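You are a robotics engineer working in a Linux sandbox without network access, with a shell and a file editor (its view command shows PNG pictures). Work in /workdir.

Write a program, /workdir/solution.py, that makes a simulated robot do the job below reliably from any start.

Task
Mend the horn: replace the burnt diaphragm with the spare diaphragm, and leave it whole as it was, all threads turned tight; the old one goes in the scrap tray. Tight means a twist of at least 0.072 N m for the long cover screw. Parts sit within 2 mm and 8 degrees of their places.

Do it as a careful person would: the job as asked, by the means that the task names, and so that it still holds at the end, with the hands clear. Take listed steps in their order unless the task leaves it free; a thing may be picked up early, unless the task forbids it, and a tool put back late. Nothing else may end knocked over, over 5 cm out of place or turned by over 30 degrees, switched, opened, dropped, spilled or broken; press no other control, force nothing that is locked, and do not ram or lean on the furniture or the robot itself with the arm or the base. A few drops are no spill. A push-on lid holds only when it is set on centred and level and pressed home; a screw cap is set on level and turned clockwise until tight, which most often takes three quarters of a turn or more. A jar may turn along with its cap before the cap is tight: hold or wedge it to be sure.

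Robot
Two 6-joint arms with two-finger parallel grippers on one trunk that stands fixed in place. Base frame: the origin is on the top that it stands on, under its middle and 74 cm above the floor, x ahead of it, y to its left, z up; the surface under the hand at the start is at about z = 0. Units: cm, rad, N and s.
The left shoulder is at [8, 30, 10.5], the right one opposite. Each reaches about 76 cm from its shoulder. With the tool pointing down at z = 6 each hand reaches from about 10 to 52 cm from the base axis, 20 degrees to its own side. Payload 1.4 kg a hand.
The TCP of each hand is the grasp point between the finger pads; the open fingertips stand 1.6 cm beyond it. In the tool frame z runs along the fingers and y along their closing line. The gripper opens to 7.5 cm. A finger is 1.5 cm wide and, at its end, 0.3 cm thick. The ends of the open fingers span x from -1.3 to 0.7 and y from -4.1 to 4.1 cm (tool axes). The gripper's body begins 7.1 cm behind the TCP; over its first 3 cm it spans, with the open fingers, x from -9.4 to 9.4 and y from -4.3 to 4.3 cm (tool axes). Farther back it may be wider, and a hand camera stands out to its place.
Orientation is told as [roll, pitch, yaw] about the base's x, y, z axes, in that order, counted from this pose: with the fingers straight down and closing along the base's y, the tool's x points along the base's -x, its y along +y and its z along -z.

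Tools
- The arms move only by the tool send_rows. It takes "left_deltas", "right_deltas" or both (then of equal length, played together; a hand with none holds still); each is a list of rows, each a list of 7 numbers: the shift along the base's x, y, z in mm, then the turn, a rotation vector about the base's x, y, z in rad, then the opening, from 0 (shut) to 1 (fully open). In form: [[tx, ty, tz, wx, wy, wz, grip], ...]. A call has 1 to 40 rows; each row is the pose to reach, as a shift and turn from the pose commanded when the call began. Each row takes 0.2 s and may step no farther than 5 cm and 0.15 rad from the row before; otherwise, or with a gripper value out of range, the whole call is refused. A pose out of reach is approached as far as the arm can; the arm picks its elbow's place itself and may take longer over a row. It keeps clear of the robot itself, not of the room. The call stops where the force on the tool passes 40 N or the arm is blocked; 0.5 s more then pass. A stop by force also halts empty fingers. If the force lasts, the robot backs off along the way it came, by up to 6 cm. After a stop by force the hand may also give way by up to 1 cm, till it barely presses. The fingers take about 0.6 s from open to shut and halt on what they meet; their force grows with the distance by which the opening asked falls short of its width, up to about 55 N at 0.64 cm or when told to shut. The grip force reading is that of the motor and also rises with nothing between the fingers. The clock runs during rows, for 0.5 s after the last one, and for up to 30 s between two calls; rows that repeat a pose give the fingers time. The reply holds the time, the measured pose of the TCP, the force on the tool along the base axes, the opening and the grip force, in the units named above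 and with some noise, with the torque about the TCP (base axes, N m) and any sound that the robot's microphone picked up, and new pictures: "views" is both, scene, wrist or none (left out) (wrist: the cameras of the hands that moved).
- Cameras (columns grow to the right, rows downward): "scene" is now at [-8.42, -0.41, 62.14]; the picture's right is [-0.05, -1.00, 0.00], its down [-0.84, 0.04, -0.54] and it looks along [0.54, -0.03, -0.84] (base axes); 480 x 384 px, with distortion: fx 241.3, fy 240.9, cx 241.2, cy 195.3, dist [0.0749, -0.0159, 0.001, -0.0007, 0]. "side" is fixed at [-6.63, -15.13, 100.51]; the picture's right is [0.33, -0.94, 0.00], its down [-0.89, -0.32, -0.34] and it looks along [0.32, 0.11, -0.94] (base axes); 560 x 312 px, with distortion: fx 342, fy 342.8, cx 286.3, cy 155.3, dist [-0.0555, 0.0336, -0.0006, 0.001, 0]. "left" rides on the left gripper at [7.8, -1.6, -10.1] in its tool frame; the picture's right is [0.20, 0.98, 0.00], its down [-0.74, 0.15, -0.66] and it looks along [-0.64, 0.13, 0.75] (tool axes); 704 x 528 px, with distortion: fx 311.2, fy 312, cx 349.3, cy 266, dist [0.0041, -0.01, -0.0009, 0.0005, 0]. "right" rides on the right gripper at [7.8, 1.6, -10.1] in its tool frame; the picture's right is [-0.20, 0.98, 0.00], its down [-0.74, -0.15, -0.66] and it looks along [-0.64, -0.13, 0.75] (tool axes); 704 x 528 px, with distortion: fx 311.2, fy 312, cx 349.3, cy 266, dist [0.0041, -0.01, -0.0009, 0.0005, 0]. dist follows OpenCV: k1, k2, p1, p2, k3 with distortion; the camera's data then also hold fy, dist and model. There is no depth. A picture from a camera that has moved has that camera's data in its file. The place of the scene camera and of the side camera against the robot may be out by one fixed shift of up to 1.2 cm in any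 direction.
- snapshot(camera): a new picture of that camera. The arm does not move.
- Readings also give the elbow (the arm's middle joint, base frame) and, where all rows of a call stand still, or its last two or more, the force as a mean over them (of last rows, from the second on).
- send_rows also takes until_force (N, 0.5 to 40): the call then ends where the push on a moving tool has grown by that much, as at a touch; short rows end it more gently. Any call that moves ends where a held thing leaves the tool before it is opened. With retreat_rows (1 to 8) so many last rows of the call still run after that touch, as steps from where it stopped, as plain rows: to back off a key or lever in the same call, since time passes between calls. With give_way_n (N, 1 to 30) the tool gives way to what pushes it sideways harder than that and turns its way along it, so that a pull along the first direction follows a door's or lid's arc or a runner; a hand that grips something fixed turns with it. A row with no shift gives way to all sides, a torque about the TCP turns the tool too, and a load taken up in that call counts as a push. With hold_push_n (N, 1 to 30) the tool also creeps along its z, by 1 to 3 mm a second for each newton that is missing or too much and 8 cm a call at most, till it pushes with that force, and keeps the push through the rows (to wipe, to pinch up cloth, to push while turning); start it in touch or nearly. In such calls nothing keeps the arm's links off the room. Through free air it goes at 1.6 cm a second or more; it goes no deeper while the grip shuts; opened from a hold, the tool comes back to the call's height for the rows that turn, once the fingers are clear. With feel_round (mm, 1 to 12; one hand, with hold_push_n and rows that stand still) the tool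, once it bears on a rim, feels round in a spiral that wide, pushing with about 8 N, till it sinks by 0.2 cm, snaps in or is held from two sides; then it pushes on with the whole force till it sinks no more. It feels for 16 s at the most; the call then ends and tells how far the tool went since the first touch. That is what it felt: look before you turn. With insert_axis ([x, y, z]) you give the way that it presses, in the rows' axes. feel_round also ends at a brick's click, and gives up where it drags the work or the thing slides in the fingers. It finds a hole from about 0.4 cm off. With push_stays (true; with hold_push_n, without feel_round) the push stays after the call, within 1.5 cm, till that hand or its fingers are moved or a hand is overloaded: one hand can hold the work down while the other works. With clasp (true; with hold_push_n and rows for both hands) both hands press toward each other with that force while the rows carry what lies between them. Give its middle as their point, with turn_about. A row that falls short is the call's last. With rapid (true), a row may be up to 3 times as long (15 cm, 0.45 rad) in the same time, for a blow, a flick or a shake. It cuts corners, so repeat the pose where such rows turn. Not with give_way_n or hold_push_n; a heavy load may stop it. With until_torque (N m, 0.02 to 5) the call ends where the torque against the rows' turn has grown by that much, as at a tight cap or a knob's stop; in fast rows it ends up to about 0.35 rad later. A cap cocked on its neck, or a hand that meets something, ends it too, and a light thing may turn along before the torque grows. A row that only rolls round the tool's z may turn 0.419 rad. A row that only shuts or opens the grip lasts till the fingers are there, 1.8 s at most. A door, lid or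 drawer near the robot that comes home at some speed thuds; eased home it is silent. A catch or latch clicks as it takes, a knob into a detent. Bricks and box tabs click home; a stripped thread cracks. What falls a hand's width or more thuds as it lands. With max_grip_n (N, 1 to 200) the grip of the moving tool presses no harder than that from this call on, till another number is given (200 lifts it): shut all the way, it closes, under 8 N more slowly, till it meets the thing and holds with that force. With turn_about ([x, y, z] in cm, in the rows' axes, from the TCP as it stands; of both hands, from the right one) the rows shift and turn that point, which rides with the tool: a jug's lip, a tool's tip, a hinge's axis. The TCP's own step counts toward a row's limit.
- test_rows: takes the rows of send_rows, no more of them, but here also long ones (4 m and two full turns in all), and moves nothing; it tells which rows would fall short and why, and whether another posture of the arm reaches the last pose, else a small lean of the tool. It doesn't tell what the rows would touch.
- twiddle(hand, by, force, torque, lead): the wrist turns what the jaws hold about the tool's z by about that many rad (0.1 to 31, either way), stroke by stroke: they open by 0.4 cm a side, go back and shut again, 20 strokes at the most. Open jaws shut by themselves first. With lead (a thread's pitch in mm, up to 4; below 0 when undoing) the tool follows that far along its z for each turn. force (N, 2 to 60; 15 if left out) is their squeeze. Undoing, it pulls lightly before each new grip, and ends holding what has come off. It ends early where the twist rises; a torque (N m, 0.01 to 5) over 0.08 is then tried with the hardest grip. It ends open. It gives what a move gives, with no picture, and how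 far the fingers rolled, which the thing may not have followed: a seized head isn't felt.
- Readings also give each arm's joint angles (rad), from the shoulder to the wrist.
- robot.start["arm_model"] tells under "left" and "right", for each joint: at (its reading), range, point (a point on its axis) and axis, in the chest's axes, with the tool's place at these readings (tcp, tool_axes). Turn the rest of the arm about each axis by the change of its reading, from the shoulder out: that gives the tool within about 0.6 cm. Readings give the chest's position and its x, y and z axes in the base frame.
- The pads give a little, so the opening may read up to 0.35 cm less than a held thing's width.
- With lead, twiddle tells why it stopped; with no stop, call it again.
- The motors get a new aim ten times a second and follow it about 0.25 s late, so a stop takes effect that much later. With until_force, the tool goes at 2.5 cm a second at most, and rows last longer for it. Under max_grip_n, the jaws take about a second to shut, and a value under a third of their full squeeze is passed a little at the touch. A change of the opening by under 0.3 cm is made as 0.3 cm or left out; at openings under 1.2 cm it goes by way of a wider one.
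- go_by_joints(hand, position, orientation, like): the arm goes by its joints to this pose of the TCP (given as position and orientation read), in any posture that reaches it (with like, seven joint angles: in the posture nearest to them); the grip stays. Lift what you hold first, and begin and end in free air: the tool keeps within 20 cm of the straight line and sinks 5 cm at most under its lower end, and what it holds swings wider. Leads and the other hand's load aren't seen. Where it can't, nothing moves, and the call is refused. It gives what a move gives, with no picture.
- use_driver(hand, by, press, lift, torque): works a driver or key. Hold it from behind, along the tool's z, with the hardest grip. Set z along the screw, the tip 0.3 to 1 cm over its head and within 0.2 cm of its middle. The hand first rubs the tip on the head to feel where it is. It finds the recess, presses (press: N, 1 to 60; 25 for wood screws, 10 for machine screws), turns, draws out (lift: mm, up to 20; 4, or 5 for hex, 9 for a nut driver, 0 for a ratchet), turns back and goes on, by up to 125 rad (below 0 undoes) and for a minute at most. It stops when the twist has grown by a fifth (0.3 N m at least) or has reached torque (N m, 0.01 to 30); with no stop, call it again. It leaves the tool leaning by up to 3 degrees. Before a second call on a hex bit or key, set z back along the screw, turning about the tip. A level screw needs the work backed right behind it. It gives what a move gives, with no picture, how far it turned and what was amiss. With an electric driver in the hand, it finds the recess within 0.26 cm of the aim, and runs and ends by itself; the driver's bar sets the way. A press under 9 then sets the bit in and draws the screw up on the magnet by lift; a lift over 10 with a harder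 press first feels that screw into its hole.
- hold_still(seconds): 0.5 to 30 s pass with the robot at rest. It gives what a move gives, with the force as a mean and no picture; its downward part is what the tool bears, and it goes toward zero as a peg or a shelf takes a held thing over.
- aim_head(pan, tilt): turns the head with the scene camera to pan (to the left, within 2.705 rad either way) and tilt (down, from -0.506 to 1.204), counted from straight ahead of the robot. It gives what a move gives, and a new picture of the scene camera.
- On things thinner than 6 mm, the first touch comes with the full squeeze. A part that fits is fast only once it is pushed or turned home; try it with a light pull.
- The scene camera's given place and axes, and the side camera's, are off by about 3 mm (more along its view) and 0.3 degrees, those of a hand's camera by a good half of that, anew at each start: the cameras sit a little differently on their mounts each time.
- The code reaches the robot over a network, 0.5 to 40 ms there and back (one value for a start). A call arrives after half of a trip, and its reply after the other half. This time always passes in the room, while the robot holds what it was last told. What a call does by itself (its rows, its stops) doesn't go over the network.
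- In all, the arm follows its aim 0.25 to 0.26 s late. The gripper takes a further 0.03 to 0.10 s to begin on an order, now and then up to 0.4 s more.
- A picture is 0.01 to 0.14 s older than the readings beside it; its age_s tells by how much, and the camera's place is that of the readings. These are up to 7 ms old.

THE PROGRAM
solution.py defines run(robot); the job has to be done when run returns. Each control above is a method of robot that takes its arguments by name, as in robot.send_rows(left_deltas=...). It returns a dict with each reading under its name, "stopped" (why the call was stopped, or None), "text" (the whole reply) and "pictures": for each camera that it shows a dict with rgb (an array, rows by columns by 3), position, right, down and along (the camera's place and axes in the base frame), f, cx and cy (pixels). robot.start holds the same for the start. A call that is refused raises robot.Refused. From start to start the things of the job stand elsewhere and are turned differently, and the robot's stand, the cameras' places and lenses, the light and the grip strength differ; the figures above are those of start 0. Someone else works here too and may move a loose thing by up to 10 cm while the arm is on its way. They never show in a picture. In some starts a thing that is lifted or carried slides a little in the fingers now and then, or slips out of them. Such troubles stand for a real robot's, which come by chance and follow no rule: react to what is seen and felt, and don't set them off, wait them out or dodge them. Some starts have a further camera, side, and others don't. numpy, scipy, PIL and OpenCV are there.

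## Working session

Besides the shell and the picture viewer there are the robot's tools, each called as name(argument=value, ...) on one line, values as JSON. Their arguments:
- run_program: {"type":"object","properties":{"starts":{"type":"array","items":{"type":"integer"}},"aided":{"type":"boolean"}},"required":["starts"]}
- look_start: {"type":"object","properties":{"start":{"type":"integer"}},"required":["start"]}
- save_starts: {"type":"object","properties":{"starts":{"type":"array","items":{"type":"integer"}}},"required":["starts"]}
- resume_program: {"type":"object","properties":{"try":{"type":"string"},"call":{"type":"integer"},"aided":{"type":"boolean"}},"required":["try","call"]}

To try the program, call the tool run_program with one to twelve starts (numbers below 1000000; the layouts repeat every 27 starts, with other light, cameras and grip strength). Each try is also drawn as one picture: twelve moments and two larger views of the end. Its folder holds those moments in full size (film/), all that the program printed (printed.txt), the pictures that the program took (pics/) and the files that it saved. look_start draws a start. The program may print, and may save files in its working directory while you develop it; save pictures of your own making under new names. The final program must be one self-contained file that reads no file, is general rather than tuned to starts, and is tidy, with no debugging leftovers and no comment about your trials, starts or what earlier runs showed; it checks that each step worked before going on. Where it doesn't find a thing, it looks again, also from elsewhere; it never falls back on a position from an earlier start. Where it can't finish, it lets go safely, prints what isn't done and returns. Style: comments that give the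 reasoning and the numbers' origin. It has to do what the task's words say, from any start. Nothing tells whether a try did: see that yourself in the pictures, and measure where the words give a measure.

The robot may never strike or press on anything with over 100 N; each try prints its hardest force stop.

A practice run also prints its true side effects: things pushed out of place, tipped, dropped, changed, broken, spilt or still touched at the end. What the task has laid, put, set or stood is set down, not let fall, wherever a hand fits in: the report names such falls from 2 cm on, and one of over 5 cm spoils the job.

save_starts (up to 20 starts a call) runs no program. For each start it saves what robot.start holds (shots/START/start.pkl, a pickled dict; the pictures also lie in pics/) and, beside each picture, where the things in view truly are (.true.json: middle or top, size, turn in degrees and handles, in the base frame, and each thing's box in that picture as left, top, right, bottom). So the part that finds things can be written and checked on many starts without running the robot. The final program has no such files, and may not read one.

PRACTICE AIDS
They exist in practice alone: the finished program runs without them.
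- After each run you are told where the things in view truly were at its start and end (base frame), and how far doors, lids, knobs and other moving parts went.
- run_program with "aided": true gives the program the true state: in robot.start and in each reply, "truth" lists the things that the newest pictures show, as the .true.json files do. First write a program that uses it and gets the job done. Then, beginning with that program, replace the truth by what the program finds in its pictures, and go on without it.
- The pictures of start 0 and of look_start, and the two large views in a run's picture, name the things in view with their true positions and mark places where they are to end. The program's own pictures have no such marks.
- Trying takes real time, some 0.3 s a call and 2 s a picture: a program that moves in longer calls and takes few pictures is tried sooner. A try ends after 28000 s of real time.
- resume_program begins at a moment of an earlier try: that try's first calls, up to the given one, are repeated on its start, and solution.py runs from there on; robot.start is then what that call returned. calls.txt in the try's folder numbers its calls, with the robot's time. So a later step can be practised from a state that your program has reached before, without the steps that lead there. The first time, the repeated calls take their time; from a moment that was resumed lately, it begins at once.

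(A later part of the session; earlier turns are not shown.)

```bash
cd /workdir; wc -l src/*.py; cat src/a_head.py src/b_vision.py
```

```text
   73 src/a_head.py
  462 src/b_vision.py
  398 src/c_arm.py
   62 src/d_models.py
  250 src/e_bench.py
  233 src/f_parts.py
  262 src/g_job.py
   11 src/h_run.py
 1751 total
import collections
import itertools

import cv2
import numpy as np
from scipy.spatial.distance import cdist


# ---------------------------------------------------------------- geometry
# Poses are 4 x 4 matrices; lengths are in cm and angles in rad throughout.

UP = np.array([0., 0., 1.])


def rot(w):
    return cv2.Rodrigues(np.array(w, float))[0]


def rotvec(R):
    sine = np.array([R[2, 1] - R[1, 2], R[0, 2] - R[2, 0], R[1, 0] - R[0, 1]]) / 2
    size = np.linalg.norm(sine)
    angle = np.arctan2(size, (np.trace(R) - 1) / 2)
    return sine * angle / max(size, 1e-12) if angle < 3 else cv2.Rodrigues(np.array(R))[0].ravel()


def frame(R=np.eye(3), p=(0, 0, 0)):
    T = np.eye(4)
    T[:3, :3], T[:3, 3] = R, p
    return T


def shift(x=0., y=0., z=0.):
    return frame(p=(x, y, z))


def upright(p, yaw=0.):
    return frame(rot(yaw * UP), p)


def inv(T):
    return frame(T[:3, :3].T, -T[:3, :3].T @ T[:3, 3])


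def apply(T, points):
    return np.asarray(points, float) @ T[:3, :3].T + T[:3, 3]


def nudge(T, d):
    """T shifted by d[:3] and turned by d[3:], both in its own axes."""
    return T @ frame(rot(d[3:]), d[:3])


def gap(A, B):
    """The nudge that takes A to B."""
    D = inv(A) @ B
    return np.r_[D[:3, 3], rotvec(D[:3, :3])]


def blend(A, B, share):
    return nudge(A, share * gap(A, B))


def yaw_of(T):
    return np.arctan2(T[1, 0], T[0, 0])


def wrap(angle):
    return (angle + np.pi) % (2 * np.pi) - np.pi


def hand_pose(p, heading, tilt):
    """TCP at p, closing line level, fingers leaning by tilt from straight down toward heading."""
    return frame(rot(heading * UP) @ rot([0, -tilt, 0]) @ np.diag([-1., 1., -1.]), p)


# ---------------------------------------------------------------- pictures

class View:
    """One picture with its lens. Colours are kept as (brightness, blueness, redness)."""

    def __init__(self, picture):
        self.focal = np.array([picture['f'], picture.get('fy', picture['f'])])
        self.centre = np.array([picture['cx'], picture['cy']])
        self.dist = np.array(picture.get('dist', np.zeros(5)), float)
        u, _, vt = np.linalg.svd(np.array([picture[k] for k in ('right', 'down', 'along')], float).T)
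        self.pose = frame(u @ vt, picture['position'])
        # Most of the brighter pixels are table; scaling them to its colour evens out light and cast.
        pixels = picture['rgb'][::4, ::4].reshape(-1, 3)
        bright = pixels[np.argsort(pixels.sum(1))[len(pixels) * 6 // 10:len(pixels) * 9 // 10]]
        self.rgb = (picture['rgb'] * ([170, 163, 135] / np.median(bright, axis=0))).astype(np.float32)
        r, g, b = np.moveaxis(self.rgb, 2, 0)
        self.colour = cv2.GaussianBlur(np.dstack([.3 * r + .5 * g + .2 * b, b - (r + g) / 2, r - g]), (0, 0), .7)
        self.light = cv2.blur(self.colour[..., 0], (9, 9))
        self.hidden = np.zeros(r.shape, bool)
        self.gauged = []        # the arms whose pose this picture has confirmed so far

    def pixel(self, points):
        """Pixels of points in the camera's axes (OpenCV's lens model)."""
        a, b = np.moveaxis(points[..., :2] / np.maximum(points[..., 2:], .1), -1, 0)
        k1, k2, p1, p2, k3 = self.dist
        r2 = np.minimum(a * a + b * b, 3.)
        k = 1 + r2 * (k1 + r2 * (k2 + r2 * k3))
        return np.stack([a * k + 2 * p1 * a * b + p2 * (r2 + 2 * a * a),
                         b * k + p1 * (r2 + 2 * b * b) + 2 * p2 * a * b], -1) * self.focal + self.centre

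    def ray(self, pixels):
        pixels = np.asarray(pixels, float)
        ray = np.concatenate([(pixels - self.centre) / self.focal, np.ones_like(pixels[..., :1])], -1)
        for _ in range(6):
            ray[..., :2] += (pixels - self.pixel(ray)) / self.focal
        return ray

    def shows(self, pixels, border=4):
        rows, columns = self.hidden.shape
        u, v = np.round(pixels).astype(int).T
        inside = (u >= border) & (v >= border) & (u < columns - border) & (v < rows - border)
        return inside & ~self.hidden[v.clip(0, rows - 1), u.clip(0, columns - 1)]

    def sample(self, pixels):
        pixels = pixels.astype(np.float32)
        return cv2.remap(self.colour, pixels[..., 0], pixels[..., 1], cv2.INTER_LINEAR,
                         borderMode=cv2.BORDER_REPLICATE)


# Mean and spread of each material's (brightness, blueness, redness), read off the pictures.
MATERIALS = {
    'table': ((150, -30, 6), (40, 11, 4)), 'black': ((30, -2, 0), (12, 5, 4)),
    'steel': ((115, -15, 3), (40, 22, 6)), 'chrome': ((120, -8, 0), (60, 12, 6)),
    'bright': ((145, -20, 3), (35, 12, 6)), 'gold': ((95, -45, 10), (50, 20, 10)),
    'blue': ((62, 46, -20), (22, 14, 9)), 'red': ((85, -50, 100), (30, 20, 25)),
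    'wood': ((115, -56, 28), (30, 12, 6)), 'yellow': ((130, -125, 40), (30, 25, 15)),
    'green': ((65, -15, -46), (22, 12, 14)), 'pink': ((155, -26, 50), (35, 12, 12))}
MEAN, SPREAD = np.array(list(MATERIALS.values()), float).transpose(1, 0, 2)
BLACK, STEEL, SHINY, BLUE = (list(MATERIALS).index(name) for name in ('black', 'steel', 'bright', 'blue'))
COLOURED = [BLACK, *range(BLUE, len(MATERIALS))]


def labels(view):
    """The material that each pixel looks most like. Shade changes the brightness but hardly the hue."""
    hue, hues = (colour[..., 1:] / (colour[..., :1] + 15) * [1, 1.5] for colour in (view.colour, MEAN))
    label = ((hue[:, :, None] - hues) ** 2).sum(3).argmin(2)
    plain = label < BLUE
    label[plain] = np.where(view.colour[plain, 0] < 100, BLACK, 0)
    return label


def line_points(a, b, step):
    """Points along a line, each with the line's direction: rows of six."""
    length = np.linalg.norm(b - a)
    shares = np.linspace(0, 1, int(length / step) + 3)[1:-1, None]
    return np.c_[a + shares * (b - a), 0 * shares + (b - a) / length]


def grazing(eye, centre, radius):
    """The two directions from a circle's centre to where lines from eye touch it."""
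    away = eye - centre
    swing = np.arccos(min(1, radius / np.linalg.norm(away)))
    return [np.array([np.cos(a), np.sin(a)]) for a in np.arctan2(away[1], away[0]) + np.array([swing, -swing])]


def slab(eye, rays, low, high):
    a, b = (low - eye) / rays, (high - eye) / rays
    return np.minimum(a, b), np.maximum(a, b)


class Box:
    """A box between x, y and z limits whose edges are rounded by fillet.

    Outline points lie step apart and keep trim away from the corners; with step 0 it only hides things.
    """

    def __init__(self, material, x, y, z, fillet=0., trim=0., step=.3):
        self.material = list(MATERIALS).index(material)
        limits = np.array([(-e, e) if np.isscalar(e) else e for e in (x, y, z)], float)
        self.middle, self.core = limits.mean(1), np.ptp(limits, axis=1) / 2 - fillet
        self.fillet, self.trim, self.step = fillet, trim, step
        self.faces = np.eye(3)
        if fillet:
            slants = [[np.cos(a), np.sin(a), 0] for a in np.pi / 8 * np.array([1, 2, 3, 5, 6, 7])]
            self.faces = np.vstack([self.faces] + [np.roll(slants, k, axis=1) for k in range(3)])

    def hit(self, eye, rays):
        """How far along each ray it is met; inf where it is missed."""
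        half = abs(self.faces) @ self.core + self.fillet
        enter, leave = slab(self.faces @ (eye - self.middle), rays @ self.faces.T, -half, half)
        enter, leave = enter.max(1), leave.min(1)
        return np.where((enter < leave) & (enter > 0), enter, np.inf)

    def outline(self, eye):
        parts = [np.zeros((0, 6))]
        for k, signs in itertools.product(range(3 if self.step else 0), itertools.product((1, -1), repeat=2)):
            others = [(k + 1) % 3, (k + 2) % 3]
            corner = self.core[others] * signs
            outs = grazing((eye - self.middle)[others], corner, self.fillet) if self.fillet else [np.zeros(2)]
            for out in outs:
                if (out * signs >= 0).all() and self.core[k] > self.trim:
                    a, b = [np.roll([end * (self.core[k] - self.trim), *(corner + self.fillet * out)], k)
                            for end in (-1, 1)]
                    parts.append(line_points(self.middle + a, self.middle + b, self.step))
        return np.vstack(parts)

    def distance(self, points):
        beyond = abs(points - self.middle) - self.core
        return np.linalg.norm(np.maximum(beyond, 0), axis=1) + np.minimum(beyond.max(1), 0) - self.fillet

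    def corners(self):
        return self.middle + (self.core + self.fillet) * list(itertools.product((1, -1), repeat=3))


class Drum:
    """An upright cylinder, or with a bore a tube.

    edges names those that show as sharp lines: top, bottom, sides, inner top (i), inner bottom (j).
    """

    def __init__(self, material, radius, z, at=(0, 0), bore=0., edges='tbs', step=.3):
        self.material = list(MATERIALS).index(material)
        self.radius, self.z, self.at = radius, z, np.array(at, float)
        self.bore, self.edges, self.step = bore, edges, step

    def hit(self, eye, rays):
        def within(radius):
            o, d = eye[:2] - self.at, rays[:, :2]
            a, b = (d * d).sum(1), d @ o
            root = b * b - a * (o @ o - radius ** 2)
            half = np.sqrt(np.maximum(root, 0))
            return np.where(root > 0, (-b - half) / a, np.inf), np.where(root > 0, (half - b) / a, -np.inf)

        (a, b), (c, d) = slab(eye[2], rays[:, 2], *self.z), within(self.radius)
        enter, leave = np.maximum(a, c), np.minimum(b, d)
        if self.bore:
            a, b = within(self.bore)
            enter = np.where((enter > a) & (enter < b), b, enter)
        return np.where((enter < leave) & (enter > 0), enter, np.inf)

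    def outline(self, eye):
        parts, (low, high) = [np.zeros((0, 6))], self.z
        for name, radius, z in (('t', self.radius, high), ('b', self.radius, low),
                                ('i', self.bore, high), ('j', self.bore, low)):
            if name in self.edges:
                a = np.linspace(0, 2 * np.pi, max(16, int(2 * np.pi * radius / self.step)), endpoint=False)
                c, s = np.cos(a), np.sin(a)
                parts.append(np.c_[self.at + radius * np.c_[c, s], 0 * a + z, -s, c, 0 * a])
        for out in grazing(eye[:2], self.at, self.radius) if 's' in self.edges else []:
            foot = self.at + self.radius * out
            parts.append(line_points(np.r_[foot, low], np.r_[foot, high], self.step))
        return np.vstack(parts)

    def distance(self, points):
        beyond = np.c_[np.linalg.norm(points[:, :2] - self.at, axis=1) - self.radius,
                       np.maximum(self.z[0] - points[:, 2], points[:, 2] - self.z[1])]
        return np.linalg.norm(np.maximum(beyond, 0), axis=1) + np.minimum(beyond.max(1), 0)

    def corners(self):
        angles = np.linspace(0, 2 * np.pi, 8 if self.radius > 1 else 3, endpoint=False)
        return np.array([[*self.at + self.radius * np.array([np.cos(a), np.sin(a)]), z] for a in angles for z in self.z])


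class Rod(Drum):
    """A thin shiny drum. It mirrors the room, so it is found by its width and not by its colour."""

    def __init__(self, radius, z):
        super().__init__('chrome', radius, z, edges='')


def cast(scene, rays):
    """Depth and material of the first solid on each ray; scene lists (solids, their pose in the camera)."""
    depth, material = np.full(len(rays), np.inf), np.zeros(len(rays), int)
    for solids, T in scene:
        eye, turned = inv(T)[:3, 3], rays @ T[:3, :3] + 1e-9
        for solid in solids:
            reach = solid.hit(eye, turned)
            material[reach < depth] = solid.material
            depth = np.minimum(depth, reach)
    return depth, material


class Edges:
    """The points of a model's outline that are in sight and have a change of colour across them."""

    def __init__(self, view, solids, T, others=()):
        rows = np.vstack([s.outline(inv(T)[:3, 3]) for s in solids])
        seen = apply(T, rows[:, :3])
        rows = rows[(seen[:, 2] > 2) & view.shows(view.pixel(seen))]
        seen = apply(T, rows[:, :3])
        pixels = view.pixel(seen)
        along = view.pixel(apply(T, rows[:, :3] + .01 * rows[:, 3:])) - pixels
        normals = np.c_[-along[:, 1], along[:, 0]] / (np.linalg.norm(along, axis=1, keepdims=True) + 1e-9)
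        # Rays 0.4 and 2 px to either side tell whether the edge is hidden, and what lies beside it.
        rays, across = seen / seen[:, 2:], np.c_[normals / view.focal, np.zeros(len(rows))]
        depth, material = cast([(solids, T), *others], np.vstack([rays + k * across for k in (.4, -.4, 2, -2)]))
        depth, material = depth.reshape(4, -1)[:2], material.reshape(4, -1)
        keep = (depth.max(0) > seen[:, 2] - .15) & (depth.min(0) > seen[:, 2] - .6)
        keep &= (material[0] == material[2]) & (material[1] == material[3])
        # The steel plate mirrors the blue cover, so no edge shows between the two.
        keep &= ~((material[:2] == STEEL).any(0) & (material[:2] == BLUE).any(0))
        shiny = keep & (material[:2] == SHINY).any(0)
        step = MEAN[material[0]] - MEAN[material[1]]
        weights = step / (SPREAD[material[0]] ** 2 + SPREAD[material[1]] ** 2)
        contrast = (weights * step).sum(1)
        keep = keep & (contrast > 2) | shiny
        self.points, self.pixels, self.normals = rows[keep, :3], pixels[keep], normals[keep]
        # The expected step scores 1; in shade, where all steps are smaller, they count for more.
        expected = (MEAN[material[0], 0] + MEAN[material[1], 0])[keep] / 2
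        light = view.light[tuple(np.round(self.pixels).astype(int).T[::-1])]
        self.weights = weights[keep] * (np.clip((expected + 25) / (light + 25), .8, 1.7) / (contrast[keep] + 1e-9))[:, None]
        # Bright metal may be lighter or darker than what is beside it: a step either way will do.
        self.shiny = shiny[keep]
        self.weights[self.shiny] = np.outer(5 / (light[self.shiny] + 25), [1, 0, 0])


def match(view, pixels, normals, weights, reach, either=False):
    """For each point the nearby picture edge along its normal, and how much it is trusted (0 to 1)."""
    offsets = np.arange(-reach, reach + .01, .5)
    across, along = normals[:, None], np.c_[normals[:, 1], -normals[:, 0]][:, None]
    at = pixels[:, None] + offsets[:, None] * across
    step = sum(view.sample(at + k * along + 1.2 * across) - view.sample(at + k * along - 1.2 * across)
               for k in (-1.5, 0, 1.5)) / 3
    strength = (step * weights[:, None]).sum(2)
    strength = np.where(np.reshape(either, (-1, 1)), abs(strength), strength)
    before, here, after = strength[:, :-2], strength[:, 1:-1], strength[:, 2:]
    score = np.where((here >= before) & (here > after),
                     np.minimum(here, .6) * (1 - .5 * (offsets[1:-1] / reach) ** 2), -1)
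    best = np.arange(len(pixels)), score.argmax(1)
    bend = np.minimum(before[best] - 2 * here[best] + after[best], -1e-6)
    offset = offsets[1:-1][best[1]] + .25 * (before[best] - after[best]) / bend
    trust = np.where(score[best] > 0, np.clip((here[best] - .1) / .3, 0, 1), 0)
    return pixels + np.where(trust > 0, offset, 0)[:, None] * normals, trust


def match_rod(view, rod, T, others, reach):
    """Points on a rod's axis, their normals and places in the picture, and how much these are trusted."""
    points = np.outer(np.arange(*rod.z, .2)[1:], UP)
    seen = apply(T, points)
    pixels = view.pixel(seen)
    along = (pixels[-1] - pixels[0]) / np.linalg.norm(pixels[-1] - pixels[0])
    normal = np.array([-along[1], along[0]])
    half = np.linalg.norm(view.pixel(seen + rod.radius * np.cross(T[:3, 2], seen) /
                                     np.linalg.norm(np.cross(T[:3, 2], seen), axis=1, keepdims=True)) - pixels, axis=1)
    offsets, across = np.arange(-reach, reach + .01, .25), np.arange(-reach - 12, reach + 12, .5)
    at = pixels[:, None] + across[:, None] * normal
    change = sum(view.sample(at + k * along + .5 * normal) - view.sample(at + k * along - .5 * normal)
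                 for k in (-2, 0, 2)) / 3
    # The rod is a band in which the colour keeps changing, with calm on both sides; blur widens it by 1.5 px.
    busy = 1 - np.exp(-((change * [1, 1.5, 2]) ** 2).sum(2) / 4 ** 2)
    beyond = abs(across - offsets[:, None]) - half[:, None, None] - 1.5
    score = (busy[:, None] * -np.sin(np.pi * np.clip(beyond / 4, -1, 1))).sum(2)
    free = view.shows(pixels - 5 * normal) & view.shows(pixels + 5 * normal)
    free &= cast(others, seen / seen[:, 2:])[0] > seen[:, 2]
    score = cv2.blur(score * free[:, None], (1, 11))
    trust = np.clip(score.max(1) / 3, 0, 1) * free
    return points, np.tile(normal, (len(points), 1)), pixels + offsets[score.argmax(1), None] * normal, trust


def best_shift(view, edges, reach):
    """The shift in the picture, of up to reach pixels, at which the whole outline fits best."""
    smooth = cv2.GaussianBlur(view.colour, (0, 0), 1.8)
    slopes = [cv2.Sobel(smooth, -1, dx, 1 - dx) * .6 * ~view.hidden[..., None] for dx in (1, 0)]
    gx, gy = [np.pad(g, ((reach, reach), (reach, reach), (0, 0))) for g in slopes]
    some = slice(None, None, max(1, len(edges.pixels) // 200))
    score = 0
    for (u, v), (nx, ny), w, either in zip(np.round(edges.pixels[some]).astype(int), edges.normals[some],
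                                           edges.weights[some], edges.shiny[some]):
        window = np.s_[v:v + 2 * reach + 1:2, u:u + 2 * reach + 1:2]
        step = (gx[window] * nx + gy[window] * ny) @ w
        score = score + np.clip(abs(step) if either else step, -.15, .45)
    row, column = np.unravel_index(score.argmax(), score.shape)
    return np.array([2. * column - reach, 2. * row - reach])


def pixel_slopes(view, T, points, normals):
    """How far each point moves along its normal in the picture for each of the six nudges of T."""
    seen = apply(T, points)
    base = view.pixel(seen)
    g = np.stack([((view.pixel(seen + 1e-3 * axis) - base) * normals).sum(1) * 1e3 for axis in T[:3, :3].T], 1)
    return base, np.c_[g, np.cross(points, g)]


class Fit:
    """The pose of a model in the camera that puts its outline on the picture's edges.

    guess and doubt (its covariance) are what is known beforehand. share is the part of the outline
    that ends within a pixel of an edge, count the number of such points.
    """
    # Neighbouring points err alike, so each counts as a measurement good to 0.8 px only.
    NOISE = .8

    def __init__(self, view, solids, guess, doubt, others=(), start=None):
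        self.pose, self.doubt, self.share, self.count = guess if start is None else start, doubt, 0., 0
        known = np.linalg.inv(doubt)
        edges = Edges(view, solids, self.pose, others)
        if len(edges.points) < 12:
            return
        _, J = pixel_slopes(view, self.pose, edges.points, edges.normals)
        unsure = 3 * np.sqrt(((J @ doubt) * J).sum(1).max())
        if unsure > 9 and start is None:
            wanted = edges.normals @ best_shift(view, edges, int(min(unsure, 70)))
            self.pose = nudge(guess, np.linalg.solve(J.T @ J / 50 + known, J.T @ wanted / 50))
        for reach in (9, 7, 5, 4, 3, 2.5, 2.5)[0 if unsure > 5 else 2:]:
            edges = Edges(view, solids, self.pose, others)
            if len(edges.points) < 12:
                return
            found = [(edges.points, edges.normals, *match(view, edges.pixels, edges.normals, edges.weights, reach, edges.shiny))]
            found += [match_rod(view, solid, self.pose, others, reach) for solid in solids if isinstance(solid, Rod)]
            points, normals, aims, trust = (np.concatenate(part) for part in zip(*found))
            for _ in range(3):
                pixels, J = pixel_slopes(view, self.pose, points, normals)
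                miss = ((aims - pixels) * normals).sum(1)
                weight = trust / (1 + (4 * miss / reach) ** 2) ** 2 / (self.NOISE * reach / 2.5) ** 2
                info = J.T @ (J * weight[:, None]) + known
                self.pose = nudge(self.pose, np.linalg.solve(
                    info, J.T @ (weight * miss) + known @ gap(self.pose, guess)))
        self.good, self.points = (trust > .3) & (abs(miss) < 1), points
        self.doubt, self.count = np.linalg.inv(info), int(self.good.sum())
        self.share = self.good[:len(edges.points)].mean()

    def sound(self):
        """A fit in the wrong place gets a quarter of the outline at most; shade may cost a right one half."""
        return self.share > .42 and self.count >= 18


# The two fingers as a hand camera sees them: corners in the right tool's axes, y counted from the
# finger's inner face (measured from the pictures). The left hand is the mirror image.
FINGER_OUTLINES = (
    np.array([[-4.93, -.22, -3.15], [-.7, -.01, 1.66], [.49, -.06, 1.87], [.64, -.28, 1.74],
              [.65, -.75, -1.02], [.57, -2.36, -4.7], [.42, -2.49, -6.74]]),
    np.array([[.58, 2.5, -6.1], [.61, 2.5, -5.22], [.63, .74, -1.02], [.63, .26, 1.78],
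              [.39, .02, 2.05], [-1.08, -.04, 1.14], [-6.37, .3, -4.77]]))


def finger_outlines(mirror, width):
    return [(outline + [0, side * width / 2, 0]) * [1, mirror, 1] for side, outline in zip((-1, 1), FINGER_OUTLINES)]


def hide_gripper(view, mount, mirror, width):
    """Mark the part of a hand camera's picture that the gripper itself covers."""
    w = width / 2
    first, second = finger_outlines(mirror, width)
    slide = np.array([[.5, -2.5 - w, -6.7], [.6, 3.7 - w, -6.2], [-2, 3.7 - w, -6.2], [.6, 3.7 - w, -7.6],
                      [.5, -2.5 - w, -7.2]]) * [1, mirror, 1]
    root = np.array([[.6, 2.5 + w, -6.1], [-6, 3.2 + w, -5.5], [-8, 3.2 + w, -7.2], [-8, w, -7.2],
                     [.6, w, -6.1]]) * [1, mirror, 1]
    body = np.array([[x, y, z] for x, z in ((.7, -7.4), (-8, -7), (2, -12)) for y in (4.4, -4.4)])
    mask = np.zeros(view.hidden.shape, np.uint8)
    for corners in (first, second, slide, body, np.vstack([first[[0, 5, 6]], slide[:1]]),
                    np.vstack([second[[0, 6]], root])):
        pixels = view.pixel(apply(inv(mount), corners)).round().astype(np.int32)
        cv2.fillPoly(mask, [pixels if corners is first or corners is second else cv2.convexHull(pixels)], 1)
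    mask[470:, 150:560] = 1
    view.hidden = cv2.dilate(mask, cv2.getStructuringElement(cv2.MORPH_ELLIPSE, (11, 11))) > 0


def fit_mount(view, given, mirror, width):
    """Where the camera really sits in the tool's axes: a millimetre or two from the given place."""
    points, directions = [], []
    for outline in finger_outlines(mirror, width):
        for a, b in zip(outline, outline[1:]):
            length = np.linalg.norm(b - a)
            for share in np.linspace(0, 1, max(2, int(length / .15)) + 2)[1:-1]:
                if (a + share * (b - a))[0] > -3:
                    points.append(apply(inv(given), a + share * (b - a)))
                    directions.append(given[:3, :3].T @ (b - a) / length)
    points, directions = np.array(points), np.array(directions)
    T, known = np.eye(4), np.diag(np.r_[[.2] * 3, [.004] * 3] ** -2)
    for reach in (10, 8, 6, 4, 3, 2.5, 2.5):
        pixels = view.pixel(apply(T, points))
        along = view.pixel(apply(T, points + .01 * directions)) - pixels
        normals = mirror * np.c_[-along[:, 1], along[:, 0]] / np.linalg.norm(along, axis=1, keepdims=True)
        aims, trust = match(view, pixels, normals, np.tile([1 / 90, 0, 0], (len(points), 1)), reach)
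        for _ in range(3):
            pixels, J = pixel_slopes(view, T, points, normals)
            miss = ((aims - pixels) * normals).sum(1)
            weight = trust / (1 + (4 * miss / reach) ** 2) ** 2 / (reach / 2.5) ** 2
            T = nudge(T, np.linalg.solve(J.T @ (J * weight[:, None]) + known,
                                         J.T @ (weight * miss) + known @ gap(T, np.eye(4))))
    return given @ inv(T)


def patches(view, label, colour, height, areas):
    """The places, at that height, of the patches of that colour and size."""
    mask = (label == list(MATERIALS).index(colour)) & ~view.hidden
    _, _, stats, centres = cv2.connectedComponentsWithStats(mask.astype(np.uint8))
    rays = view.ray(centres[1:]) @ view.pose[:3, :3].T
    depths = (height - view.pose[2, 3]) / np.minimum(rays[:, 2], -1e-3)
    sizes = stats[1:, cv2.CC_STAT_AREA] * depths ** 2 / view.focal.prod()
    return (view.pose[:3, 3] + rays * depths[:, None])[(depths > 0) & (sizes > areas[0]) & (sizes < areas[1])]


def dark_rings(view, gleaming):
    """Poses, the likeliest first, at which the table shows a diaphragm's dark ring and its red tab.

    The picture is redrawn as a map at the height of the ring's top. The ring has to be darker than
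    what is round most of it and, if gleaming, than its middle.
    """
    step = .35
    grid = np.moveaxis(np.mgrid[0:62:step, -62:62:step, 1:2][..., 0], 0, -1)
    seen = apply(inv(view.pose), grid)
    pixels = view.pixel(seen)
    shown = view.shows(pixels.reshape(-1, 2)).reshape(grid.shape[:2]) & (seen[..., 2] > 2)
    light, _, red = np.moveaxis(view.sample(pixels), 2, 0)

    def around(values, radius, count):
        return np.array([np.roll(values, np.round(-radius / step * np.array([np.cos(a), np.sin(a)])).astype(int), (0, 1))
                         for a in np.linspace(0, 2 * np.pi, count, endpoint=False)])

    shade = np.where(shown, np.log(light + 20), np.nan)
    ring = around(shade, 2.3, 12)
    score = np.quantile(np.nan_to_num(around(shade, 3.9, 12) - ring), .4, axis=0)
    if gleaming:
        score = np.minimum(score, np.median(np.nan_to_num(around(shade, .5, 4).max(0) - ring), axis=0))
    score = cv2.blur(score, (3, 3))
    peaks = np.argwhere((score > .15) & (score == cv2.dilate(score, np.ones((15, 15)))))
    redness = np.max([around(shown * red / (light + 20), radius, 36) for radius in (2.7, 3.1, 3.5)], axis=0)
    return [upright(grid[i, j] - UP, np.radians(90 + 10 * redness[:, i, j].argmax()))
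            for i, j in sorted(peaks, key=lambda peak: -score[tuple(peak)])]


def agreement(view, label, scene):
    """How much of the solids in scene has their colours in the picture, each colour counting alike."""
    corners = view.pixel(np.vstack([apply(T, solid.corners()) for solids, T in scene for solid in solids]))
    pixels = np.stack(np.meshgrid(*np.linspace(corners.min(0), corners.max(0), 40).T), -1).reshape(-1, 2)
    pixels = pixels[view.shows(pixels)]
    material = cast(scene, view.ray(pixels))[1]
    found = label[tuple(pixels.round().astype(int).T[::-1])]
    shares = [np.mean(found[material == k] == k) for k in COLOURED if (material == k).sum() > 5]
    return np.mean(shares) if shares else 1.


def hide_spheres(view, spheres):
    """Mark the part of the picture that these spheres (base axes) cover, with 1 cm to spare."""
    mask, seen = np.zeros(view.hidden.shape, np.uint8), apply(inv(view.pose), spheres[:, :3])
    for point, pixel, radius in zip(seen, view.pixel(seen), spheres[:, 3] + 1):
        if point[2] > max(radius, .6 * np.linalg.norm(point[:2])):
            cv2.circle(mask, pixel.round().astype(int), int(view.focal[0] * radius / point[2]), 1, -1)
    view.hidden |= mask > 0
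```

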